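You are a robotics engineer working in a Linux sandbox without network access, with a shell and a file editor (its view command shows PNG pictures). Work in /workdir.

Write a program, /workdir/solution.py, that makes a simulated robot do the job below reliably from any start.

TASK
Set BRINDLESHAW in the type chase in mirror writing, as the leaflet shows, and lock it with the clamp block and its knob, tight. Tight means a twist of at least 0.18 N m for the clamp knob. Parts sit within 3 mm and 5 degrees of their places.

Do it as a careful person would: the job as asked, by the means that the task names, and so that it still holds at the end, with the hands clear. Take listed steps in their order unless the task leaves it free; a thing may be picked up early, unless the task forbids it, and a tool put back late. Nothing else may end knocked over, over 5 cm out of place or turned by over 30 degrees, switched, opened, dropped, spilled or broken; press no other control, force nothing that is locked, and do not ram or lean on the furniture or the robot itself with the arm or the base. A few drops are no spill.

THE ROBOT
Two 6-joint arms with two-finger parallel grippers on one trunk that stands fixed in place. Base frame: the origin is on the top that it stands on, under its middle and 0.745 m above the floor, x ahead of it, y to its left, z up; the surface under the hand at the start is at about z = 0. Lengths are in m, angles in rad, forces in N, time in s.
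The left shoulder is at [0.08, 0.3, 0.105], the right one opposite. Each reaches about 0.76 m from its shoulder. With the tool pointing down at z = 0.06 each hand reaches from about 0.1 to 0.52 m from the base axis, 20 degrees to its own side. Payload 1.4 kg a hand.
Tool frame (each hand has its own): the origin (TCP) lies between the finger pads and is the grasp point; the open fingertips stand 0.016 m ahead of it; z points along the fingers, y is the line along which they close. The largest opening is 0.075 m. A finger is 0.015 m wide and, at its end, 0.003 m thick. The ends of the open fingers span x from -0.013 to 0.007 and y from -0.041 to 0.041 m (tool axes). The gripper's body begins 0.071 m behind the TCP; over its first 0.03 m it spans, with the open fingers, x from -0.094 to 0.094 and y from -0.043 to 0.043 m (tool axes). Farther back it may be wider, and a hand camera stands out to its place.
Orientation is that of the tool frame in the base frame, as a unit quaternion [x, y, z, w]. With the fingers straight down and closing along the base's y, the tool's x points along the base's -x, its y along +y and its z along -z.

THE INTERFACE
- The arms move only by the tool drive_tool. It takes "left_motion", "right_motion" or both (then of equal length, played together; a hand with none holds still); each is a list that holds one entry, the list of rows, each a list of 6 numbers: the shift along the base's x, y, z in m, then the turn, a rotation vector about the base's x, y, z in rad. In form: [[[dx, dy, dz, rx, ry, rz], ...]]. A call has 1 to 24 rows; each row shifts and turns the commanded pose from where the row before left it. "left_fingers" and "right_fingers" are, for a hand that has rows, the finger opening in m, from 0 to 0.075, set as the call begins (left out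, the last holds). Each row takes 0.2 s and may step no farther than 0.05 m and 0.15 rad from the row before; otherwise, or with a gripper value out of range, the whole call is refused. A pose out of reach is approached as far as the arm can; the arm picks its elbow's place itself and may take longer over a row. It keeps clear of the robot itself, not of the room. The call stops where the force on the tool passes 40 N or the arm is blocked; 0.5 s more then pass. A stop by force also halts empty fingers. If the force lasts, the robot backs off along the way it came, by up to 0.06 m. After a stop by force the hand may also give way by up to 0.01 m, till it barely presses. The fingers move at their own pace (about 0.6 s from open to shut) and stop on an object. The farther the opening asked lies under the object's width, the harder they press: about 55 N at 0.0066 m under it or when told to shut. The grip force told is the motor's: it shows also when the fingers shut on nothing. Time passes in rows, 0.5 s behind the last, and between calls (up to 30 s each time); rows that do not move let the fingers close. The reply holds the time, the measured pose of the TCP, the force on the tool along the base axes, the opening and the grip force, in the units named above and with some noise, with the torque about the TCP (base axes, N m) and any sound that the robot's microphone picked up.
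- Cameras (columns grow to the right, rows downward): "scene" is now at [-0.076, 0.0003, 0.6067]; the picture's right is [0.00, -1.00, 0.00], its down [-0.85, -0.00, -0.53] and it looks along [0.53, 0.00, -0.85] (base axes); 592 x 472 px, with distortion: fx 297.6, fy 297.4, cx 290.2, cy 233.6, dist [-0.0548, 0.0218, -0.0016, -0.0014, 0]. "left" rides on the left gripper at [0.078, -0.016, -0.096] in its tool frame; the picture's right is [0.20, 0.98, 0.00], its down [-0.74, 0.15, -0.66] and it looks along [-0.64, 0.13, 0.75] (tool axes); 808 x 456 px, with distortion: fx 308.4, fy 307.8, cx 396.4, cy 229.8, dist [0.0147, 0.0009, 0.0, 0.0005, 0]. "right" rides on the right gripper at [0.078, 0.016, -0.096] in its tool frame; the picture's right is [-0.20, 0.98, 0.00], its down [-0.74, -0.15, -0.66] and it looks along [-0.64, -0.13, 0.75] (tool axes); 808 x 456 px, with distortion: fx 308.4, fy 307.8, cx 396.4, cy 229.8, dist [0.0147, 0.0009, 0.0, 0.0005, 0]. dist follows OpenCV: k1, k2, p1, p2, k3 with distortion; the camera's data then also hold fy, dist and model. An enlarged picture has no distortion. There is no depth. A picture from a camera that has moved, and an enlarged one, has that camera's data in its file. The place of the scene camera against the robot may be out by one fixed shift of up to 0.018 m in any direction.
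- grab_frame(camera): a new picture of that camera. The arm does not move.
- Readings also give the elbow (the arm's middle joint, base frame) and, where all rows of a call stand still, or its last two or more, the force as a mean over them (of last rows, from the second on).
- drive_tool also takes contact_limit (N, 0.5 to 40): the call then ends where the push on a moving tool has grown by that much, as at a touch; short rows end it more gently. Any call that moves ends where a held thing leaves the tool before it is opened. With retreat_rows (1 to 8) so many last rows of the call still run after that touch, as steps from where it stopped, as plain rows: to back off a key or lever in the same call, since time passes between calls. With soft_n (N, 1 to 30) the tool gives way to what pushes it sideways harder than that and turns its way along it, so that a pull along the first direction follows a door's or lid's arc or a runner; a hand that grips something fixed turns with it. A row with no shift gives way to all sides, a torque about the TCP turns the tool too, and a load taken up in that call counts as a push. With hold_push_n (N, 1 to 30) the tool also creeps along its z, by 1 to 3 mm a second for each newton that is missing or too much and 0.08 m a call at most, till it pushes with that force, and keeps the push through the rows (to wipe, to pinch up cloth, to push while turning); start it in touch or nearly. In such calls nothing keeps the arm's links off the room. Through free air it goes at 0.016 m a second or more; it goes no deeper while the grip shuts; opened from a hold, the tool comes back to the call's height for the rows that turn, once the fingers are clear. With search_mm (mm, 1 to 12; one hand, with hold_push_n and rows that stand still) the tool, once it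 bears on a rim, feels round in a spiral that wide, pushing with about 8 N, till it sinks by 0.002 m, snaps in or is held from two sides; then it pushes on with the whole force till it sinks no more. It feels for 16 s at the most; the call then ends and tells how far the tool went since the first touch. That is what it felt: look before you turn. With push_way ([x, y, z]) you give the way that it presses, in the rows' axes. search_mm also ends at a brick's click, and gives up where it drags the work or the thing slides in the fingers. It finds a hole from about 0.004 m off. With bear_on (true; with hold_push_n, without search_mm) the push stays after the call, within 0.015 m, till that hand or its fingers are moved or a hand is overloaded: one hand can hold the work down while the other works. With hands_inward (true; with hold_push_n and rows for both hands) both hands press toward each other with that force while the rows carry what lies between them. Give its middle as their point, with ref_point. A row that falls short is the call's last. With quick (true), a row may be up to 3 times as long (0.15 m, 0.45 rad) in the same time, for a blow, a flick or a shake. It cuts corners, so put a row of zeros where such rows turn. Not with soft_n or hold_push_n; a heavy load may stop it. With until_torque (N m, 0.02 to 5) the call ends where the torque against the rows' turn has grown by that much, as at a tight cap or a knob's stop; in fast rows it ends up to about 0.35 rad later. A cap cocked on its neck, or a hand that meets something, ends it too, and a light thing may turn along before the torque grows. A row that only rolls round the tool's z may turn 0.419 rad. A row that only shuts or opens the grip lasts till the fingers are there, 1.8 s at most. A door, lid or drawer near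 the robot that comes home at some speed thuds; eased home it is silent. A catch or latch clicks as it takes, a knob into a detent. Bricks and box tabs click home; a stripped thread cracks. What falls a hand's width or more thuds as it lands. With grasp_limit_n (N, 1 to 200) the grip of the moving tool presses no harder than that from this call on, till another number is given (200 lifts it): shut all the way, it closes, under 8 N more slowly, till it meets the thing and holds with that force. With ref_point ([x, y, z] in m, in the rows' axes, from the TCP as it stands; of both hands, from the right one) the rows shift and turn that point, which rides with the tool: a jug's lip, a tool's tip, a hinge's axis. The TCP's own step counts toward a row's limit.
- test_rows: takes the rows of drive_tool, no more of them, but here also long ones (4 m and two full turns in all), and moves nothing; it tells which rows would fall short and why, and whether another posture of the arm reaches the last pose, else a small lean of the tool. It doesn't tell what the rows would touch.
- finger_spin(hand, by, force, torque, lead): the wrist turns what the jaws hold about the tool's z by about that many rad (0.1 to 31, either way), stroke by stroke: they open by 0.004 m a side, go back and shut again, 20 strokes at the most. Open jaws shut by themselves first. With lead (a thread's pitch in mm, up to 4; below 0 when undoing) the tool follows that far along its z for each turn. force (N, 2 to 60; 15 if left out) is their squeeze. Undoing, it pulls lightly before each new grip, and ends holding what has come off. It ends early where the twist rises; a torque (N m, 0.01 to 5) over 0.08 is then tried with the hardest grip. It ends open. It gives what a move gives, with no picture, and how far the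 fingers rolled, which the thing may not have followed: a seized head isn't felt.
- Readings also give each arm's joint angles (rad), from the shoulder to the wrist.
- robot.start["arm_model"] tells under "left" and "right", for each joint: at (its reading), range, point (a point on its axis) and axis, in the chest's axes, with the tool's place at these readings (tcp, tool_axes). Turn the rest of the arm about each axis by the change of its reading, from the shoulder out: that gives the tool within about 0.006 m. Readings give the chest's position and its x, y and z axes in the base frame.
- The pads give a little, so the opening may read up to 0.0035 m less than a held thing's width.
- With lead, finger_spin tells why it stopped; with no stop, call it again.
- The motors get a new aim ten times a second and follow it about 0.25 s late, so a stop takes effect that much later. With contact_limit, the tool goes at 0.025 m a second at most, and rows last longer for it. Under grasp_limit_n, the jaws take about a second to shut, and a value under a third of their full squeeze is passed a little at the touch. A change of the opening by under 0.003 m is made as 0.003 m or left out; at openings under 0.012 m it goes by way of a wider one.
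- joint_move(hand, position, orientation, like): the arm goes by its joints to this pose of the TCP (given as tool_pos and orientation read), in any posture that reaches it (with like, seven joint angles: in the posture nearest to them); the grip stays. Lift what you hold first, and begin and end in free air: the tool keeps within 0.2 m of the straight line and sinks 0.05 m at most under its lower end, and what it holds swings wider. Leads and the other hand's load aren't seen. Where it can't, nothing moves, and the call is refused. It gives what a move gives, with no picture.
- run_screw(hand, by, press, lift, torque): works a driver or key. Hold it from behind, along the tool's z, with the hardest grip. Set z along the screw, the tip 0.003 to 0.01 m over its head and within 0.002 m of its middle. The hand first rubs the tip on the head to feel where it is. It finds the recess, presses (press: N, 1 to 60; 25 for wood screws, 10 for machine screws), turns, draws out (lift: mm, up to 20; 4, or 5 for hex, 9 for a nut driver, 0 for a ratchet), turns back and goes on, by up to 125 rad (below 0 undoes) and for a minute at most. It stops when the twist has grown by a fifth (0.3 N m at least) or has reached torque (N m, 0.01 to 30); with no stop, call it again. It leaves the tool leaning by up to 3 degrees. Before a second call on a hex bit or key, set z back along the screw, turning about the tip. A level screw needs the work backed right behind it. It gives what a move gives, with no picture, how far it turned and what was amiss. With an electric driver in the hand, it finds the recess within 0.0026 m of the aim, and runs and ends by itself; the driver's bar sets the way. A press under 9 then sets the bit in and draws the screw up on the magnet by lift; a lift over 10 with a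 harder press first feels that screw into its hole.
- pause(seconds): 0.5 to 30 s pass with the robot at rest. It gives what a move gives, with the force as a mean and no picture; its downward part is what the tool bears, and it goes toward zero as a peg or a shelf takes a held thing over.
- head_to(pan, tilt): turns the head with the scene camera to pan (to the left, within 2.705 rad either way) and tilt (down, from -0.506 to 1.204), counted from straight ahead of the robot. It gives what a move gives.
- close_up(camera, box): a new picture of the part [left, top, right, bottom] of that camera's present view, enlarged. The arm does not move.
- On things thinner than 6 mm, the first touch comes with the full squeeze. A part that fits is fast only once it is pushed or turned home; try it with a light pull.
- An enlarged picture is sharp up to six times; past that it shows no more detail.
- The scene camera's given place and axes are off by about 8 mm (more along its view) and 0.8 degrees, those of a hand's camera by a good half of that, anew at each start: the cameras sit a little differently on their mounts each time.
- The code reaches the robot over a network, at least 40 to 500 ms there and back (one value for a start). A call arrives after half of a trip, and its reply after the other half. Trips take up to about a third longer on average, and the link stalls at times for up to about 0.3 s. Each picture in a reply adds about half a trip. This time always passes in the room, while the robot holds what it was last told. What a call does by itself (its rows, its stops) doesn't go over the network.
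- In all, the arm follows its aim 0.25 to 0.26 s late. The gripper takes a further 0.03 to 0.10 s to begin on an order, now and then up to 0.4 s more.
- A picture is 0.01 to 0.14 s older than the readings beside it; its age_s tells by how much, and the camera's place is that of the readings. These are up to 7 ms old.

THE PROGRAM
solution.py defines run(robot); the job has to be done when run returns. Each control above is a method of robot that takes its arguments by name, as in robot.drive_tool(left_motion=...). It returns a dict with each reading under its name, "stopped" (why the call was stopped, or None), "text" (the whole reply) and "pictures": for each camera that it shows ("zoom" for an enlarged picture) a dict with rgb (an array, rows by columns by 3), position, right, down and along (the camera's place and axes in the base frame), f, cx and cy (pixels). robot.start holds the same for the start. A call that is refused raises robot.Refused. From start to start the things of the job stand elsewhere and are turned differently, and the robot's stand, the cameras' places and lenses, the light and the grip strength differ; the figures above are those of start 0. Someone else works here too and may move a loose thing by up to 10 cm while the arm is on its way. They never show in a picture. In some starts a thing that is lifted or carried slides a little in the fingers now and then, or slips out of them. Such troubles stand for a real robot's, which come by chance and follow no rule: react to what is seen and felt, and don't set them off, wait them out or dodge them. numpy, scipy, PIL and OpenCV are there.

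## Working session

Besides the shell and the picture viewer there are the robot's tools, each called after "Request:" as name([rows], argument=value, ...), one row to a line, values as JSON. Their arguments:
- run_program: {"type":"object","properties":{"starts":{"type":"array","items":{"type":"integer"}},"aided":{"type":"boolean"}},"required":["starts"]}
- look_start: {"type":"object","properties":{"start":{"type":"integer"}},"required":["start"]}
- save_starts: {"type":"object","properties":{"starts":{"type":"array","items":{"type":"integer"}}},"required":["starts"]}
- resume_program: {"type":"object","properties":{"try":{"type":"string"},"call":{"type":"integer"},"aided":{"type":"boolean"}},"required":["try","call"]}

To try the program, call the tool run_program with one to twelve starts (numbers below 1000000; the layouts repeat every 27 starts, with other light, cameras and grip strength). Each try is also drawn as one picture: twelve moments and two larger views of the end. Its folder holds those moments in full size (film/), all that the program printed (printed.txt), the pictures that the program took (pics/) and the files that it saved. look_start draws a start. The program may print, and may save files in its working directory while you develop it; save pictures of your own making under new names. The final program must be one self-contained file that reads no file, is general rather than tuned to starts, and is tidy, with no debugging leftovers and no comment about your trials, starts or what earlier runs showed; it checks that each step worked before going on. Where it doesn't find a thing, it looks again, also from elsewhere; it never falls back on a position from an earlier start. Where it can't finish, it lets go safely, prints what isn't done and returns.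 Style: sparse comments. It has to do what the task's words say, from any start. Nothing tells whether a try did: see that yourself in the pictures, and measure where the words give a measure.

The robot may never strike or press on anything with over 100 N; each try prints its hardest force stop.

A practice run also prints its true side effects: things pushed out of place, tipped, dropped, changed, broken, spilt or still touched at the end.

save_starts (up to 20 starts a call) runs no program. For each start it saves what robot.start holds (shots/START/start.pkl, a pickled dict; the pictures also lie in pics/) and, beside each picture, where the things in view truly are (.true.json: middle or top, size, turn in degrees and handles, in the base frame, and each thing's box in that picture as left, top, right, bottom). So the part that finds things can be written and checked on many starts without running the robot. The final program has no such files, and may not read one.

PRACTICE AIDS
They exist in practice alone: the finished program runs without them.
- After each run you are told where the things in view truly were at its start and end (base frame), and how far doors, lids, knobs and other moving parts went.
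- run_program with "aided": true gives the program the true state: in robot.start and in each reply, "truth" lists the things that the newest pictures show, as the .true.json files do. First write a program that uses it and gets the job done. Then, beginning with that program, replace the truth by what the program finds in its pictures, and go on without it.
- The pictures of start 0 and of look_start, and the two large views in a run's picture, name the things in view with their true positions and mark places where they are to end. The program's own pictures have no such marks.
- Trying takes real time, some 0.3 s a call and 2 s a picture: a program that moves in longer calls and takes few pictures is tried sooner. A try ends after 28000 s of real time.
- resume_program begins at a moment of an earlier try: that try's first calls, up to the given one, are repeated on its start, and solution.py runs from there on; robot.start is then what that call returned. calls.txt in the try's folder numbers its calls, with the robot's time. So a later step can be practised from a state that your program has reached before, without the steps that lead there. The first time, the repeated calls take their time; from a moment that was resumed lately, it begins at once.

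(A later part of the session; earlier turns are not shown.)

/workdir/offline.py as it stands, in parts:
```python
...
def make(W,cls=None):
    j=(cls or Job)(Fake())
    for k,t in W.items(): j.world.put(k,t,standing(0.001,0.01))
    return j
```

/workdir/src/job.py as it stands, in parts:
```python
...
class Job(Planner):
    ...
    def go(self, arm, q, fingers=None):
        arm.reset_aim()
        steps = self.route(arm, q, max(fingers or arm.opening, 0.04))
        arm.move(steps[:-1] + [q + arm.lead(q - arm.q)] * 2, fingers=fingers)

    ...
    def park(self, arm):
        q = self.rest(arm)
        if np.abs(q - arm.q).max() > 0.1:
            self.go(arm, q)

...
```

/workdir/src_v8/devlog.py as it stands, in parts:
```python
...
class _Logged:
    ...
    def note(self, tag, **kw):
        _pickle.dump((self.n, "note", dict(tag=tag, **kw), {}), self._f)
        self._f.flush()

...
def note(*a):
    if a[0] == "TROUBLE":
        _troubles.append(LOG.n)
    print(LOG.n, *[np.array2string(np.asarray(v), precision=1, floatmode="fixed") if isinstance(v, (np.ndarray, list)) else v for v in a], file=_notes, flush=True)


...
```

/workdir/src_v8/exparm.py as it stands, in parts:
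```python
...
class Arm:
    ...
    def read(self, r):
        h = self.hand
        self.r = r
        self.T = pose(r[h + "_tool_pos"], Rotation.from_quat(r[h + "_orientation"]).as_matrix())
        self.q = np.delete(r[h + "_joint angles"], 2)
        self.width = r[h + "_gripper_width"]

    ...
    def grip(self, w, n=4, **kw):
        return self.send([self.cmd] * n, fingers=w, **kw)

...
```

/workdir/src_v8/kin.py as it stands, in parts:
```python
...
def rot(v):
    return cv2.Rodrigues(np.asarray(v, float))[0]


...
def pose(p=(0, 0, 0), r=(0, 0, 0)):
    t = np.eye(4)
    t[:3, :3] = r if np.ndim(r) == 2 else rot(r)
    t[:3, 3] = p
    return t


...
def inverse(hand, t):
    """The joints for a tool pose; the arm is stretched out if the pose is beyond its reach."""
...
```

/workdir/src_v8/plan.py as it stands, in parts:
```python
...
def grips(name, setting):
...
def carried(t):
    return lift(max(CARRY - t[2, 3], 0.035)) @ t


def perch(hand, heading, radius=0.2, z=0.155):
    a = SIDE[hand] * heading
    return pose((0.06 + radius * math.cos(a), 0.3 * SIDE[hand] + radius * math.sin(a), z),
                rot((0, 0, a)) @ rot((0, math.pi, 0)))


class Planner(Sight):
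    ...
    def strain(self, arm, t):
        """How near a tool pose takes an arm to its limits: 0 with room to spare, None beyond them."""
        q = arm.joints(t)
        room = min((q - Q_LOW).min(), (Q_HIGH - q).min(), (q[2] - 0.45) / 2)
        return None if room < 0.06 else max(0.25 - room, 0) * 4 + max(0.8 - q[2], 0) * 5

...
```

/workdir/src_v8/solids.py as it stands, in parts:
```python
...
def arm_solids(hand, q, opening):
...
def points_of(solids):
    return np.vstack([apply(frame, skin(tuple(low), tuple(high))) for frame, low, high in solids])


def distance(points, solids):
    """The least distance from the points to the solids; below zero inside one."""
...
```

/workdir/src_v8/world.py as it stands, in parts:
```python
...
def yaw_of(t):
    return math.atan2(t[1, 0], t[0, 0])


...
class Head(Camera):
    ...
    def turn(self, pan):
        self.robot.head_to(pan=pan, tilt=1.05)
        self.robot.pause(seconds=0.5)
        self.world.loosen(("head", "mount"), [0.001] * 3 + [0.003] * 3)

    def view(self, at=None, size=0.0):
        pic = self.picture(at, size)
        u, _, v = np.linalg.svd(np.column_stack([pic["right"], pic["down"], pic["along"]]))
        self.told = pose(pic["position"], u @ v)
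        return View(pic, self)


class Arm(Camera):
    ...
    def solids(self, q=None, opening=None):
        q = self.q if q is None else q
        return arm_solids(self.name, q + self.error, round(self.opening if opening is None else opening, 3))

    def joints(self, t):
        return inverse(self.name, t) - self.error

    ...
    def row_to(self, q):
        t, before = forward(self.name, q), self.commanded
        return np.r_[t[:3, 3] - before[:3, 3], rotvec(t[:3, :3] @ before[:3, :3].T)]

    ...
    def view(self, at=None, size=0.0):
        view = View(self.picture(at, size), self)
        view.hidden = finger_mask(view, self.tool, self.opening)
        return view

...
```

Request:
run_program(starts=[20,21,22,23,24,25,26,64])

```text
start 20: the program ran to its end; ended at 1391 s after 839 calls; force stops 0; side effects: none; picture: runs/031_start20/film.png
truly, at the start (base frame, m): type chase middle [0.286, -0.1, 0.02], turned -2.0 degrees; letter b type middle [0.256, -0.369, 0.016], turned -85.0 degrees; letter r type middle [0.282, 0.149, 0.016], turned -105.0 degrees; letter i type middle [0.249, 0.235, 0.016], turned -105.0 degrees; letter n type middle [0.252, -0.319, 0.016], turned -85.0 degrees; letter d type middle [0.306, -0.314, 0.016], turned -85.0 degrees; letter l type middle [0.31, -0.364, 0.016], turned -85.0 degrees; letter e type middle [0.321, 0.294, 0.016], turned -105.0 degrees; letter s type middle [0.302, -0.264, 0.016], turned -85.0 degrees; letter h type middle [0.295, 0.197, 0.016], turned -105.0 degrees; letter a type middle [0.262, 0.283, 0.016], turned -105.0 degrees; letter w type middle [0.237, 0.187, 0.016], turned -105.0 degrees; clamp block middle [0.2, 0.0, 0.011], turned -100.0 degrees; clamp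 knob middle [0.084, 0.131, 0.009], turned 57.0 degrees; letter t type middle [0.308, 0.245, 0.016], turned -105.0 degrees; right type tray middle [0.281, -0.341, 0.006], turned -85.0 degrees
truly, at the end (base frame, m): type chase middle [0.285, -0.1, 0.02], turned -2.0 degrees; letter b type middle [0.391, -0.104, 0.024], turned -2.0 degrees; letter r type middle [0.377, -0.103, 0.024], turned -2.0 degrees; letter i type middle [0.364, -0.103, 0.024], turned -3.0 degrees; letter n type middle [0.352, -0.103, 0.024], turned -3.0 degrees; letter d type middle [0.336, -0.102, 0.024], turned -3.0 degrees; letter l type middle [0.322, -0.102, 0.024], turned -3.0 degrees; letter e type middle [0.309, -0.101, 0.024], turned -4.0 degrees; letter s type middle [0.295, -0.1, 0.024], turned -4.0 degrees; letter h type middle [0.281, -0.1, 0.024], turned -4.0 degrees; letter a type middle [0.264, -0.099, 0.024], turned -4.0 degrees; letter w type middle [0.244, -0.099, 0.024], turned -2.0 degrees; clamp block middle [0.204, -0.097, 0.022], turned -2.0 degrees; clamp knob middle [0.189, -0.097, 0.042], turned 110.0 degrees; letter c type middle [0.314, -0.414, 0.016], turned -85.0 degrees; right type tray middle [0.281, -0.341, 0.006], turned -85.0 degrees
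BRINDLESHAW is set and the knob is tight.

start 21: the program ran to its end; ended at 1739 s after 1080 calls; force stops 0; side effects: none; picture: runs/031_start21/film.png
truly, at the start (base frame, m): type chase middle [0.171, -0.145, 0.02], turned -14.0 degrees; letter b type middle [0.29, -0.398, 0.016], turned -79.0 degrees; letter r type middle [0.225, 0.138, 0.016], turned -92.0 degrees; letter i type middle [0.174, 0.214, 0.016], turned -92.0 degrees; letter n type middle [0.281, -0.348, 0.016], turned -79.0 degrees; letter d type middle [0.334, -0.339, 0.016], turned -79.0 degrees; letter l type middle [0.343, -0.388, 0.016], turned -79.0 degrees; letter e type middle [0.23, 0.288, 0.016], turned -92.0 degrees; letter s type middle [0.325, -0.289, 0.016], turned -79.0 degrees; letter h type middle [0.227, 0.188, 0.016], turned -92.0 degrees; letter a type middle [0.175, 0.264, 0.016], turned -92.0 degrees; letter w type middle [0.172, 0.164, 0.016], turned -92.0 degrees; clamp block middle [0.409, 0.186, 0.011], turned -177.0 degrees; clamp knob middle [0.441, 0.12, 0.009], turned 161.0 degrees; right type tray middle [0.312, -0.368, 0.006], turned -79.0 degrees; letter c type middle [0.352, -0.437, 0.016], turned -79.0 degrees
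truly, at the end (base frame, m): type chase middle [0.171, -0.145, 0.02], turned -14.0 degrees; letter b type middle [0.274, -0.171, 0.024], turned -14.0 degrees; letter r type middle [0.26, -0.167, 0.024], turned -14.0 degrees; letter i type middle [0.249, -0.164, 0.024], turned -14.0 degrees; letter n type middle [0.236, -0.161, 0.024], turned -14.0 degrees; letter d type middle [0.221, -0.157, 0.024], turned -14.0 degrees; letter l type middle [0.208, -0.154, 0.024], turned -14.0 degrees; letter e type middle [0.195, -0.151, 0.024], turned -14.0 degrees; letter s type middle [0.182, -0.147, 0.024], turned -14.0 degrees; letter h type middle [0.168, -0.144, 0.024], turned -14.0 degrees; letter a type middle [0.152, -0.141, 0.024], turned -14.0 degrees; letter w type middle [0.133, -0.136, 0.024], turned -13.0 degrees; clamp block middle [0.091, -0.126, 0.022], turned -14.0 degrees; clamp knob middle [0.077, -0.122, 0.042], turned 90.0 degrees; right type tray middle [0.312, -0.368, 0.006], turned -79.0 degrees; letter c type middle [0.352, -0.437, 0.016], turned -79.0 degrees
BRINDLESHAW is set and the knob is tight.

start 22: the program ran to its end; ended at 1197 s after 696 calls; force stops 0; side effects: none; picture: runs/031_start22/film.png
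truly, at the start (base frame, m): type chase middle [0.199, -0.008, 0.02], turned -175.0 degrees; letter b type middle [0.264, -0.258, 0.016], turned -98.0 degrees; letter r type middle [0.298, 0.134, 0.016], turned -95.0 degrees; letter i type middle [0.25, 0.213, 0.016], turned -95.0 degrees; letter n type middle [0.271, -0.209, 0.016], turned -98.0 degrees; letter d type middle [0.325, -0.217, 0.016], turned -98.0 degrees; letter l type middle [0.318, -0.266, 0.016], turned -98.0 degrees; letter e type middle [0.311, 0.283, 0.016], turned -95.0 degrees; letter s type middle [0.332, -0.167, 0.016], turned -98.0 degrees; letter h type middle [0.302, 0.183, 0.016], turned -95.0 degrees; letter a type middle [0.255, 0.263, 0.016], turned -95.0 degrees; letter w type middle [0.246, 0.163, 0.016], turned -95.0 degrees; clamp block middle [0.079, 0.14, 0.011], turned -128.0 degrees; clamp knob middle [0.124, -0.123, 0.009], turned -72.0 degrees; letter c type middle [0.31, -0.316, 0.016], turned -98.0 degrees; letter t type middle [0.306, 0.233, 0.016], turned -95.0 degrees
truly, at the end (base frame, m): type chase middle [0.198, -0.008, 0.02], turned -175.0 degrees; letter b type middle [0.093, -0.017, 0.024], turned -175.0 degrees; letter r type middle [0.107, -0.016, 0.024], turned -175.0 degrees; letter i type middle [0.119, -0.015, 0.024], turned -175.0 degrees; letter n type middle [0.132, -0.014, 0.024], turned -175.0 degrees; letter d type middle [0.147, -0.012, 0.024], turned -175.0 degrees; letter l type middle [0.161, -0.011, 0.024], turned -175.0 degrees; letter e type middle [0.174, -0.01, 0.024], turned -175.0 degrees; letter s type middle [0.188, -0.009, 0.024], turned -175.0 degrees; letter h type middle [0.203, -0.008, 0.024], turned -175.0 degrees; letter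 a type middle [0.219, -0.006, 0.024], turned -175.0 degrees; letter w type middle [0.238, -0.004, 0.024], turned -175.0 degrees; clamp block middle [0.28, 0.0, 0.022], turned -175.0 degrees; clamp knob middle [0.295, 0.001, 0.042], turned -21.0 degrees; letter c type middle [0.31, -0.316, 0.016], turned -98.0 degrees; letter t type middle [0.306, 0.233, 0.016], turned -95.0 degrees
BRINDLESHAW is set and the knob is tight.

start 23: the program ran to its end; ended at 462 s after 424 calls; force stops 0; side effects: none; picture: runs/031_start23/film.png
truly, at the start (base frame, m): type chase middle [0.156, 0.017, 0.02], turned -98.0 degrees; letter r type middle [0.359, 0.261, 0.016], turned -67.0 degrees; letter i type middle [0.28, 0.309, 0.016], turned -67.0 degrees; letter n type middle [0.168, -0.307, 0.016], turned -90.0 degrees; letter d type middle [0.222, -0.307, 0.016], turned -90.0 degrees; letter l type middle [0.222, -0.357, 0.016], turned -90.0 degrees; letter e type middle [0.301, 0.399, 0.016], turned -67.0 degrees; letter s type middle [0.222, -0.257, 0.016], turned -90.0 degrees; letter h type middle [0.34, 0.307, 0.016], turned -67.0 degrees; letter a type middle [0.261, 0.355, 0.016], turned -67.0 degrees; letter w type middle [0.3, 0.263, 0.016], turned -67.0 degrees; clamp block middle [0.4, 0.041, 0.011], turned -68.0 degrees; clamp knob middle [0.29, -0.024, 0.009], turned -10.0 degrees; letter t type middle [0.32, 0.353, 0.016], turned -67.0 degrees; left type tray middle [0.305, 0.319, 0.006], turned -67.0 degrees; right type tray middle [0.195, -0.332, 0.006], turned -90.0 degrees
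truly, at the end (base frame, m): type chase middle [0.156, 0.017, 0.02], turned -98.0 degrees; letter b type middle [0.142, -0.088, 0.024], turned -98.0 degrees; letter r type middle [0.144, -0.071, 0.024], turned -98.0 degrees; letter i type middle [0.146, -0.059, 0.024], turned -98.0 degrees; letter n type middle [0.168, -0.307, 0.016], turned -90.0 degrees; letter d type middle [0.222, -0.307, 0.016], turned -90.0 degrees; letter l type middle [0.222, -0.357, 0.016], turned -90.0 degrees; letter e type middle [0.301, 0.399, 0.016], turned -67.0 degrees; letter s type middle [0.222, -0.257, 0.016], turned -90.0 degrees; letter h type middle [0.34, 0.307, 0.016], turned -67.0 degrees; letter a type middle [0.261, 0.355, 0.016], turned -67.0 degrees; letter w type middle [0.3, 0.263, 0.016], turned -67.0 degrees; clamp block middle [0.4, 0.041, 0.011], turned -68.0 degrees; clamp knob middle [0.29, -0.024, 0.009], turned -10.0 degrees; letter c type middle [0.223, -0.407, 0.016], turned -90.0 degrees; right type tray middle [0.195, -0.332, 0.006], turned -90.0 degrees
Not done: N, D, L, E, S, H, A, W, block, knob (no arm can take N).

start 24: the program ran to its end; ended at 1142 s after 753 calls; force stops 0; side effects: none; picture: runs/031_start24/film.png
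truly, at the start (base frame, m): type chase middle [0.165, 0.016, 0.02], turned -85.0 degrees; letter b type middle [0.253, -0.275, 0.016], turned -119.0 degrees; letter r type middle [0.374, 0.219, 0.016], turned -87.0 degrees; letter i type middle [0.316, 0.292, 0.016], turned -87.0 degrees; letter n type middle [0.277, -0.232, 0.016], turned -119.0 degrees; letter d type middle [0.324, -0.258, 0.016], turned -119.0 degrees; letter l type middle [0.3, -0.302, 0.016], turned -119.0 degrees; letter e type middle [0.367, 0.369, 0.016], turned -87.0 degrees; letter s type middle [0.348, -0.214, 0.016], turned -119.0 degrees; letter h type middle [0.372, 0.269, 0.016], turned -87.0 degrees; letter a type middle [0.314, 0.342, 0.016], turned -87.0 degrees; letter w type middle [0.319, 0.242, 0.016], turned -87.0 degrees; clamp block middle [0.334, -0.047, 0.011], turned -80.0 degrees; clamp knob middle [0.367, 0.046, 0.009], turned -41.0 degrees; letter t type middle [0.369, 0.319, 0.016], turned -87.0 degrees; left type tray middle [0.343, 0.293, 0.006], turned -87.0 degrees
truly, at the end (base frame, m): type chase middle [0.166, 0.016, 0.02], turned -85.0 degrees; letter b type middle [0.175, -0.089, 0.024], turned -85.0 degrees; letter r type middle [0.174, -0.075, 0.024], turned -85.0 degrees; letter i type middle [0.173, -0.063, 0.024], turned -85.0 degrees; letter n type middle [0.172, -0.05, 0.024], turned -85.0 degrees; letter d type middle [0.17, -0.035, 0.024], turned -85.0 degrees; letter l type middle [0.169, -0.021, 0.024], turned -85.0 degrees; letter e type middle [0.168, -0.008, 0.024], turned -85.0 degrees; letter s type middle [0.166, 0.006, 0.024], turned -85.0 degrees; letter h type middle [0.165, 0.021, 0.024], turned -83.0 degrees; letter a type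 middle [0.164, 0.038, 0.024], turned -83.0 degrees; letter w type middle [0.162, 0.057, 0.024], turned -83.0 degrees; clamp block middle [0.159, 0.098, 0.022], turned -85.0 degrees; clamp knob middle [0.157, 0.112, 0.042], turned 55.0 degrees; letter c type middle [0.276, -0.345, 0.016], turned -119.0 degrees; right type tray middle [0.288, -0.267, 0.006], turned -119.0 degrees
BRINDLESHAW is set and the knob is tight.

start 25: the program ran to its end; ended at 1530 s after 823 calls; force stops 0; side effects: none; picture: runs/031_start25/film.png
truly, at the start (base frame, m): type chase middle [0.12, 0.045, 0.02], turned 80.0 degrees; letter b type middle [0.204, -0.448, 0.016], turned -71.0 degrees; letter r type middle [0.29, -0.001, 0.016], turned -90.0 degrees; letter i type middle [0.236, 0.074, 0.016], turned -90.0 degrees; letter n type middle [0.188, -0.401, 0.016], turned -71.0 degrees; letter d type middle [0.238, -0.383, 0.016], turned -71.0 degrees; letter l type middle [0.255, -0.43, 0.016], turned -71.0 degrees; letter e type middle [0.29, 0.149, 0.016], turned -90.0 degrees; letter s type middle [0.222, -0.336, 0.016], turned -71.0 degrees; letter h type middle [0.29, 0.049, 0.016], turned -90.0 degrees; letter a type middle [0.236, 0.124, 0.016], turned -90.0 degrees; letter w type middle [0.236, 0.024, 0.016], turned -90.0 degrees; clamp block middle [0.358, -0.339, 0.011], turned 101.0 degrees; clamp knob middle [0.397, -0.069, 0.009], turned 75.0 degrees; letter c type middle [0.272, -0.477, 0.016], turned -71.0 degrees; right type tray middle [0.221, -0.416, 0.006], turned -71.0 degrees
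truly, at the end (base frame, m): type chase middle [0.12, 0.045, 0.02], turned 80.0 degrees; letter b type middle [0.138, 0.149, 0.024], turned 80.0 degrees; letter r type middle [0.136, 0.135, 0.024], turned 80.0 degrees; letter i type middle [0.134, 0.123, 0.024], turned 80.0 degrees; letter n type middle [0.132, 0.111, 0.024], turned 80.0 degrees; letter d type middle [0.129, 0.095, 0.024], turned 80.0 degrees; letter l type middle [0.126, 0.081, 0.024], turned 80.0 degrees; letter e type middle [0.124, 0.068, 0.024], turned 80.0 degrees; letter s type middle [0.122, 0.055, 0.024], turned 80.0 degrees; letter h type middle [0.12, 0.04, 0.024], turned 80.0 degrees; letter a type middle [0.116, 0.025, 0.024], turned 80.0 degrees; letter w type middle [0.114, 0.005, 0.024], turned 80.0 degrees; clamp block middle [0.106, -0.036, 0.022], turned 80.0 degrees; clamp knob middle [0.104, -0.051, 0.042], turned -84.0 degrees; right type tray middle [0.221, -0.416, 0.006], turned -71.0 degrees; letter c type middle [0.272, -0.477, 0.016], turned -71.0 degrees
BRINDLESHAW is set and the knob is tight.

start 26: the program ran to its end; ended at 1528 s after 904 calls; force stops 0; side effects: none; picture: runs/031_start26/film.png
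truly, at the start (base frame, m): type chase middle [0.117, -0.126, 0.02], turned -12.0 degrees; letter b type middle [0.238, -0.556, 0.016], turned -62.0 degrees; letter r type middle [0.191, 0.051, 0.016], turned -97.0 degrees; letter i type middle [0.147, 0.132, 0.016], turned -97.0 degrees; letter n type middle [0.214, -0.512, 0.016], turned -62.0 degrees; letter l type middle [0.286, -0.53, 0.016], turned -62.0 degrees; letter e type middle [0.21, 0.2, 0.016], turned -97.0 degrees; letter h type middle [0.198, 0.1, 0.016], turned -97.0 degrees; letter a type middle [0.153, 0.182, 0.016], turned -97.0 degrees; letter w type middle [0.141, 0.082, 0.016], turned -97.0 degrees; clamp block middle [0.268, -0.261, 0.011], turned 52.0 degrees; clamp knob middle [0.386, -0.145, 0.009], turned -9.0 degrees; leaflet middle [0.591, -0.216, 0.133], turned -91.0 degrees; letter t type middle [0.204, 0.15, 0.016], turned -97.0 degrees; right type tray middle [0.25, -0.521, 0.006], turned -62.0 degrees; left type tray middle [0.174, 0.129, 0.006], turned -97.0 degrees
truly, at the end (base frame, m): type chase middle [0.117, -0.126, 0.02], turned -12.0 degrees; letter b type middle [0.22, -0.149, 0.024], turned -12.0 degrees; letter r type middle [0.206, -0.146, 0.024], turned -12.0 degrees; letter i type middle [0.194, -0.143, 0.024], turned -12.0 degrees; letter n type middle [0.182, -0.14, 0.024], turned -12.0 degrees; letter d type middle [0.167, -0.137, 0.024], turned -12.0 degrees; letter l type middle [0.153, -0.134, 0.024], turned -12.0 degrees; letter e type middle [0.14, -0.131, 0.024], turned -12.0 degrees; letter s type middle [0.127, -0.128, 0.024], turned -13.0 degrees; letter h type middle [0.113, -0.125, 0.024], turned -13.0 degrees; letter a type middle [0.097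, -0.121, 0.024], turned -13.0 degrees; letter w type middle [0.078, -0.117, 0.024], turned -13.0 degrees; clamp block middle [0.037, -0.109, 0.022], turned -12.0 degrees; clamp knob middle [0.022, -0.105, 0.042], turned 80.0 degrees; right type tray middle [0.25, -0.521, 0.006], turned -62.0 degrees; letter c type middle [0.31, -0.574, 0.016], turned -62.0 degrees
BRINDLESHAW is set and the knob is tight.

start 64: the simulator could not run this start; take another
```

View /workdir/runs/031_start23/film.png

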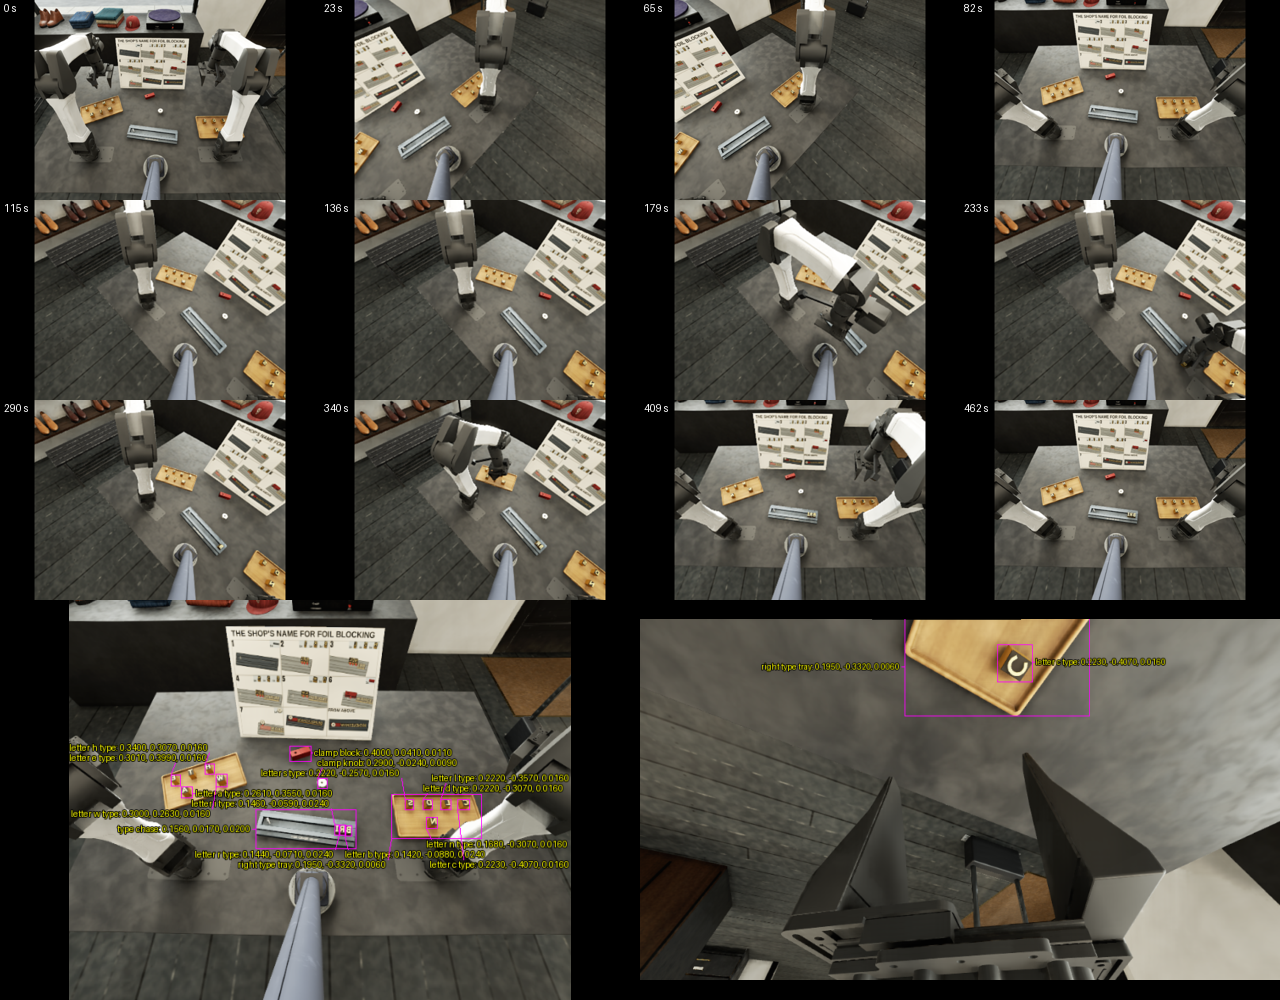

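```bash
cd /workdir; cat lay.py | head -30; cat > an66.py <<'E'
exec(open('offline.py').read())
j=make({})
t=pose((0.168,-0.307,0.004),(0,0,-math.pi/2))
a=j.arms[1]
for setting in (True,False):
  for g,c in grips('N',setting):
    out=[]
    for tool in (t@g,carried(t)@g):
        q=a.joints(tool); own=a.solids(q,0.04)
        d=np.array([[distance(points_of([own[i]]),[own[k]]) for k in range(3)] for i in range(6,12)])
        i,k=np.unravel_index(d.argmin(),d.shape)
        out.append((None if j.strain(a,tool) is None else round(float(j.strain(a,tool)),2),round(d.min()*1e3),int(i+6),int(k)))
    print(setting,round(math.degrees(yaw_of(t@g))),(t@g)[:3,2].round(2),out,a.joints(t@g).round(2))
E
python3 an66.py
```

```text
import json,glob,numpy as np,pickle
def layout(s):
    T={}
    for f in glob.glob(f'shots/{s}/**/*.true.json',recursive=True):
        d=json.load(open(f))
        for t in (d if isinstance(d,list) else d.get('things',d)):
            T[t['name']]=t
    return T
if __name__=='__main__':
    for s in range(20):
        T=layout(s)
        if not T: continue
        print(s,' | '.join(f"{n.split()[0] if 'tray' in n else n.split()[-1]} {T[n]['centre'][0]:.3f},{T[n]['centre'][1]:.3f} {T[n]['yaw']:.0f}" for n in T if 'letter' not in n))
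True -90 [-0. -0. -1.] [(0.0, -8, 9, 0), (0.13, -8, 9, 0)] [ 0.34 -0.63  2.61  1.11  1.55 -1.24]
True -90 [-0.    0.18 -0.98] [(0.0, -3, 9, 0), (0.27, -2, 9, 0)] [ 0.06 -0.67  2.6   1.15  1.37 -1.52]
True -90 [-0.   -0.2  -0.98] [(0.0, -10, 9, 0), (0.13, -7, 9, 0)] [ 0.6  -0.48  2.6   1.09  1.72 -0.97]
True -90 [-0.    0.34 -0.94] [(0.01, -7, 9, 0), (0.53, -3, 9, 0)] [-0.22 -0.62  2.58  1.21  1.21 -1.81]
True 90 [ 0.   -0.34 -0.94] [(0.0, -3, 9, 0), (0.44, -3, 9, 0)] [ 0.14 -0.64  2.59  1.19  1.9   1.71]
True 90 [ 0.   -0.2  -0.98] [(0.0, -4, 9, 0), (0.22, -3, 9, 0)] [-0.11 -0.67  2.6   1.14  1.75  1.45]
False -90 [-0. -0. -1.] [(0.0, -7, 9, 0), (0.12, -7, 9, 0)] [ 0.31 -0.63  2.62  1.1   1.55 -1.27]
False -90 [-0.    0.34 -0.94] [(0.07, -7, 9, 0), (0.52, -3, 9, 0)] [-0.23 -0.62  2.59  1.2   1.21 -1.83]
False -90 [-0.   -0.3  -0.96] [(0.0, -8, 9, 0), (0.14, -7, 9, 0)] [ 0.66 -0.41  2.6   1.08  1.79 -0.9 ]
False -90 [-0.    0.55 -0.84] [(None, -7, 9, 0), (None, -5, 9, 0)] [-0.54 -0.43  2.55  1.3   1.07 -2.2 ]
False 0 [ 0. -0. -1.] [(None, -30, 7, 0), (None, -11, 7, 1)] [-0.1  -0.9   2.69  1.29  1.55  3.04]
False 0 [-0.34 -0.   -0.94] [(None, -11, 7, 0), (None, 9, 9, 0)] [-0.05 -0.43  2.52  1.35  1.57  3.09]
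False 0 [ 0.3  -0.   -0.96] [(None, -38, 6, 0), (None, -32, 7, 0)] [-0.35 -1.36  2.81  1.36  1.45  2.8 ]
False 0 [-0.55 -0.   -0.84] [(None, 11, 7, 0), (None, 24, 9, 0)] [-0.03 -0.16  2.4   1.43  1.58  3.11]
False 90 [ 0. -0. -1.] [(0.0, -7, 9, 0), (0.07, -7, 9, 0)] [-0.41 -0.61  2.61  1.09  1.55  1.15]
False 90 [ 0.   -0.34 -0.94] [(0.0, -3, 9, 0), (0.41, -3, 9, 0)] [ 0.12 -0.65  2.6   1.18  1.9   1.69]
False 90 [ 0.    0.3  -0.96] [(0.0, -9, 9, 0), (0.12, -9, 9, 0)] [-0.72 -0.36  2.57  1.08  1.33  0.82]
False 90 [ 0.   -0.55 -0.84] [(None, -9, 9, 0), (None, -9, 9, 0)] [ 0.46 -0.49  2.57  1.28  2.07  2.09]
False 180 [ 0.  0. -1.] [(0.0, -33, 8, 0), (0.0, -24, 8, 1)] [-0.04 -0.45  2.54  1.    1.55 -0.05]
False 180 [ 0.34  0.   -0.94] [(0.0, -34, 8, 0), (0.0, -31, 8, 1)] [-0.07 -0.92  2.69  0.97  1.53 -0.07]
False 180 [-0.3   0.   -0.96] [(0.0, -20, 8, 1), (0.16, -10, 8, 1)] [-0.03 -0.09  2.38  1.1   1.56 -0.03]
False 180 [ 0.55  0.   -0.84] [(0.0, -33, 8, 0), (0.0, -33, 8, 0)] [-0.13 -1.28  2.78  1.02  1.48 -0.12]
```

```bash
cd /workdir; cat > src/e13.py <<'E'


def run(robot):
    job = Job(robot)
    arm = job.arms[1]
    job.park(job.arms[0])
    start = perch("right", 0.0, 0.2, 0.12)
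    seen = set()
    for opening in (0.075, 0.04, 0.02):
        job.go(arm, arm.joints(start), opening)
        arm.grip(opening)
        for yaw, lean in ((-90, 0), (-90, -0.18), (-90, -0.35), (90, -0.35), (90, 0), (180, 0), (180, 0.3), (180, -0.35), (-135, 0)):
            for z in (0.032, 0.075):
                out = []
                for r in (0.16, 0.14, 0.13, 0.12, 0.11, 0.10, 0.09, 0.08, 0.07):
                    t = pose((0.06 + r, -0.3, z), rot((0, 0, math.radians(yaw))) @ rot((math.pi, 0, 0)) @ rot((0, lean, 0)))
                    q = inverse("right", t)
                    own = arm_solids("right", q, opening)
                    d = distance(points_of(own[6:]), own[:3])
                    reply = robot.test_rows(right_motion=[[arm.row_to(q).round(4).tolist()]])
                    text = reply["text"]
                    key = "".join(c for c in text if not c.isdigit())[:60]
                    if key not in seen:
                        seen.add(key)
                        note("TEXT", text)
                    out.append(f"{r}:{d * 1e3:.0f}:{list(seen).index(key) if 0 else len(text)}")
                    note("RAW", opening, yaw, lean, z, r, round(d * 1e3), text[:300].replace("\n", " "))
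    job.head.turn(-1.1)
    job.go(arm, arm.joints(pose((0.06 + 0.135, -0.3, 0.07), rot((0, 0, -math.pi / 2)) @ rot((math.pi, 0, 0)))), 0.04)
    for k, (at, size) in enumerate((((0.11, -0.3, 0.1), 0.13), ((0.11, -0.3, 0.1), 0.2))):
        v = job.head.view(at, size)
        im = np.ascontiguousarray(v.rgb[:, :, ::-1].astype(np.uint8))
        cv2.imwrite(f"base{k}.png", im)
    left = job.arms[0]
    for k, t in enumerate((pose((0.16, -0.08, 0.13), rot((0, 0, -math.pi / 2)) @ rot((0, math.pi - 0.75, 0))),)):
        job.go(left, left.joints(t), 0.075)
        for j, v in enumerate((left.view(), left.view((0.11, -0.3, 0.1), 0.13))):
            im = np.ascontiguousarray(v.rgb[:, :, ::-1].astype(np.uint8))
            cv2.imwrite(f"side{j}.png", im)
            _pickle.dump((v.rgb, v.eye, v.f, v.c, v.dist, arm.q + arm.error, arm.opening), open(f"side{j}.pkl", "wb"))
E
./build.sh plan.py job.py e13.py
```

```text
(no output)
```

Request:
run_program(starts=[23], aided=true)

```text
start 23: the program ran to its end; ended at 51 s after 498 calls; force stops 0; side effects: none; picture: runs/032_start23/film.png
truly, at the start (base frame, m): type chase middle [0.156, 0.017, 0.02], turned -98.0 degrees; letter r type middle [0.359, 0.261, 0.016], turned -67.0 degrees; letter i type middle [0.28, 0.309, 0.016], turned -67.0 degrees; letter n type middle [0.168, -0.307, 0.016], turned -90.0 degrees; letter d type middle [0.222, -0.307, 0.016], turned -90.0 degrees; letter l type middle [0.222, -0.357, 0.016], turned -90.0 degrees; letter e type middle [0.301, 0.399, 0.016], turned -67.0 degrees; letter s type middle [0.222, -0.257, 0.016], turned -90.0 degrees; letter h type middle [0.34, 0.307, 0.016], turned -67.0 degrees; letter a type middle [0.261, 0.355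, 0.016], turned -67.0 degrees; letter w type middle [0.3, 0.263, 0.016], turned -67.0 degrees; clamp block middle [0.4, 0.041, 0.011], turned -68.0 degrees; clamp knob middle [0.29, -0.024, 0.009], turned -10.0 degrees; letter t type middle [0.32, 0.353, 0.016], turned -67.0 degrees; left type tray middle [0.305, 0.319, 0.006], turned -67.0 degrees; right type tray middle [0.195, -0.332, 0.006], turned -90.0 degrees
truly, at the end (base frame, m): type chase middle [0.156, 0.017, 0.02], turned -98.0 degrees; letter b type middle [0.168, -0.357, 0.016], turned -90.0 degrees; letter r type middle [0.359, 0.261, 0.016], turned -67.0 degrees; letter n type middle [0.168, -0.307, 0.016], turned -90.0 degrees; letter d type middle [0.222, -0.307, 0.016], turned -90.0 degrees; letter l type middle [0.222, -0.357, 0.016], turned -90.0 degrees; letter e type middle [0.301, 0.399, 0.016], turned -67.0 degrees; letter s type middle [0.222, -0.257, 0.016], turned -90.0 degrees; letter h type middle [0.34, 0.307, 0.016], turned -67.0 degrees; clamp block middle [0.4, 0.041, 0.011], turned -68.0 degrees; clamp knob middle [0.29, -0.024, 0.009], turned -10.0 degrees; right type tray middle [0.195, -0.332, 0.006], turned -90.0 degrees; letter c type middle [0.223, -0.407, 0.016], turned -90.0 degrees; letter t type middle [0.32, 0.353, 0.016], turned -67.0 degrees; left type tray middle [0.305, 0.319, 0.006], turned -67.0 degrees
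CRASH ValueError('matmul: Input operand 1 does not have enough dimensions (has 0, gufunc core with signature (n?,k),(k,m?)->(n?,m?) requires 1)')
real seconds 54 cpu 2 calls 498 troubles at []
```

```bash
cd /workdir; grep TEXT runs/032_start23/notes.txt | cut -c1-500; grep RAW runs/032_start23/notes.txt | sed -n '1,9p'| cut -c1-260; tail -5 runs/032_start23/notes.txt | cut -c1-200; ls runs/032_start23
```

```text
6 TEXT every row is in reach
9 TEXT right hand would fall short: row 1 (row 1: the arm would meet the robot's body; short by 0.015 m and 0.192 rad; no clear posture reaches the last pose from here; it does with the tool turned by [-0.192, 0.192, 0.0] rad about the base axes)
6 RAW 0.075 -90 0 0.032 0.16 28 every row is in reach
7 RAW 0.075 -90 0 0.032 0.14 8 every row is in reach
8 RAW 0.075 -90 0 0.032 0.13 -2 every row is in reach
9 RAW 0.075 -90 0 0.032 0.12 -12 right hand would fall short: row 1 (row 1: the arm would meet the robot's body; short by 0.015 m and 0.192 rad; no clear posture reaches the last pose from here; it does with the tool turned by [-0.192, 0.192, 0.0] rad about th
10 RAW 0.075 -90 0 0.032 0.11 -19 right hand would fall short: row 1 (row 1: the arm would meet the robot's body; short by 0.026 m and 0.297 rad; no clear posture reaches the last pose from here; it does with the tool turned by [-0.367, 0.367, 0.0] rad about t
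11 RAW 0.075 -90 0 0.032 0.1 -22 right hand would fall short: row 1 (row 1: the arm would meet the robot's body; short by 0.035 m and 0.384 rad; no clear posture reaches the last pose from here; it does with the tool turned by [0.0, 0.524, 0.0] rad about the b
12 RAW 0.075 -90 0 0.032 0.09 -26 right hand would fall short: row 1 (row 1: the arm would meet the robot's body; short by 0.043 m and 0.436 rad; no clear posture reaches the last pose from here)
13 RAW 0.075 -90 0 0.032 0.08 -30 right hand would fall short: row 1 (row 1: the arm would meet the robot's body; short by 0.05 m and 0.489 rad; no clear posture reaches the last pose from here)
14 RAW 0.075 -90 0 0.032 0.07 -35 right hand would fall short: row 1 (row 1: the arm would meet the robot's body; short by 0.058 m and 0.541 rad; no clear posture reaches the last pose from here)
                          ^^^^^^^^
  File "solution.py", line 914, in eye
    return pose(shift[:3], shift[3:]) @ self.told @ pose(mount[:3], mount[3:])
           ~~~~~~~~~~~~~~~~~~~~~~~~~~~^~~~~~~~~~~
ValueError: matmul: Input operand 1 does not have enough dimensions (has 0, gufunc core with signature (n?,k),(k,m?)->(n?,m?) requires 1)
calls.txt
film
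film.png
log.pkl
notes.txt
pics
printed.txt
solution.py
```

```bash
cd /workdir; python3 - <<'E'
import collections
R=collections.OrderedDict()
for l in open('runs/032_start23/notes.txt'):
    p=l.split()
    if len(p)>2 and p[1]=='RAW':
        ok='every row' in l; why='.' if ok else 'B' if 'body' in l else 'S' if 'itself' in l else 'J'
        R.setdefault(tuple(p[2:6]),[]).append(f'{p[7]:>4}{why}')
print('r=                       160  140  130  120  110  100   90   80   70')
for k,v in R.items(): print(' '.join(f'{x:>5}' for x in k),''.join(v))
E
```

```text
r=                       160  140  130  120  110  100   90   80   70
0.075   -90     0 0.032   28.   8.  -2. -12B -19B -22B -26B -30B -35B
0.075   -90     0 0.075   28.   8.  -2. -12. -19B -22B -26B -30B -35B
0.075   -90 -0.18 0.032   31.  11.   1.  -9B -18B -25B -29B -29B -33B
0.075   -90 -0.18 0.075   32.  12.   1.  -9B -18B -23B -24B -27B -33B
0.075   -90 -0.35 0.032   30.  10.  -1B  -9B -19B -28B -31B -32B -34B
0.075   -90 -0.35 0.075   31.  12.   1.  -9B -19B -24B -25B -30B -34B
0.075    90 -0.35 0.032   30.  10.  -1B  -9B -19B -28B -31B -32B -34B
0.075    90 -0.35 0.075   31.  12.   1.  -9B -19B -24B -25B -30B -34B
0.075    90     0 0.032   28.   8.  -2. -12B -19B -22B -26B -30B -35B
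0.075    90     0 0.075   28.   8.  -2. -12B -19B -22B -26B -30B -35B
0.075   180     0 0.032    5. -15B -25B -35B -35B -35B -35B -35B -35B
0.075   180     0 0.075    9.  -2.  -9. -17B -24B -30B -35B -30B -34B
0.075   180   0.3 0.032   27.  10.   1.  -7B -16B -25B -31B -32B -33B
0.075   180   0.3 0.075   28.  13.   6.  -1.  -8. -15. -22B -28B -35B
0.075   180 -0.35 0.032  -31B -40B -40B -40B -38B -40B -40B -39B -40B
0.075   180 -0.35 0.075  -16B -31B -31B -34B -34B -31B -33B -35B -34B
0.075  -135     0 0.032   17.   6.  -4.  -6.  -7B -10B -20B -28B -31B
0.075  -135     0 0.075   18.  10.   8.   3.  -4.  -9. -11B -14B -17B
 0.04   -90     0 0.032   45.  25.  15.   5.  -6B -15B -18B -21B -26B
 0.04   -90     0 0.075   45.  25.  15.   5.  -6. -15B -18B -21B -26B
 0.04   -90 -0.18 0.032   49.  29.  18.   8.  -2B -12B -21B -27B -29B
 0.04   -90 -0.18 0.075   49.  29.  19.   9.  -2. -12B -21B -24B -24B
 0.04   -90 -0.35 0.032   48.  27.  17.   6.  -2B -12B -21B -29B -31B
 0.04   -90 -0.35 0.075   48.  28.  18.   9.  -1. -12B -20B -26B -25B
 0.04    90 -0.35 0.032   48.  27.  17.   6.  -2B -12B -21B -29B -31B
 0.04    90 -0.35 0.075   48.  28.  18.   9.  -1. -12B -20B -26B -25B
 0.04    90     0 0.032   45.  25.  15.   5.  -6B -15B -18B -21B -26B
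 0.04    90     0 0.075   45.  25.  15.   5.  -6. -15B -18B -21B -26B
 0.04   180     0 0.032    5. -15B -25B -35B -35B -35B -35B -35B -35B
 0.04   180     0 0.075    9.  -2.  -9. -17B -24B -30B -35B -30B -34B
 0.04   180   0.3 0.032   27.  10.   1.  -7B -16B -25B -31B -32B -33B
 0.04   180   0.3 0.075   28.  13.   6.  -1.  -8. -15. -22B -28B -35B
 0.04   180 -0.35 0.032  -31B -40B -40B -40B -38B -40B -40B -39B -40B
 0.04   180 -0.35 0.075  -16B -31B -31B -34B -34B -31B -33B -35B -34B
 0.04  -135     0 0.032   17.   6.  -4.  -6.  -7B -10B -20B -28B -31B
 0.04  -135     0 0.075   18.  10.   8.   3.  -4.  -9. -11B -14B -17B
 0.02   -90     0 0.032   53.  33.  22.  12.   2.  -9B -13B -16B -21B
 0.02   -90     0 0.075   53.  33.  22.  12.   2.  -9. -13B -16B -20B
 0.02   -90 -0.18 0.032   57.  37.  27.  16.   6.  -4B -13B -21B -29B
 0.02   -90 -0.18 0.075   58.  38.  27.  17.   7.  -3. -13B -21B -25B
 0.02   -90 -0.35 0.032   56.  36.  26.  16.   5.  -4B -12B -21B -31B
 0.02   -90 -0.35 0.075   57.  37.  27.  17.   8.  -2. -12B -20B -26B
 0.02    90 -0.35 0.032   56.  36.  26.  16.   5.  -4B -12B -21B -31B
 0.02    90 -0.35 0.075   57.  37.  27.  17.   8.  -2. -12B -20B -26B
 0.02    90     0 0.032   53.  33.  22.  12.   2.  -9B -13B -16B -21B
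 0.02    90     0 0.075   53.  33.  22.  12.   2.  -9. -13B -16B -20B
 0.02   180     0 0.032    5. -15B -25B -35B -35B -35B -35B -35B -35B
 0.02   180     0 0.075    9.  -2.  -9. -17B -24B -30B -35B -30B -34B
 0.02   180   0.3 0.032   27.  10.   1.  -7B -16B -25B -31B -32B -33B
 0.02   180   0.3 0.075   28.  13.   6.  -1.  -8. -15. -22B -28B -35B
 0.02   180 -0.35 0.032  -31B -40B -40B -40B -38B -40B -40B -39B -40B
 0.02   180 -0.35 0.075  -16B -31B -31B -34B -34B -31B -33B -35B -34B
 0.02  -135     0 0.032   17.   6.  -4.  -6.  -7B -10B -20B -28B -31B
 0.02  -135     0 0.075   18.  10.   8.   3.  -4.  -9. -11B -14B -17B
```

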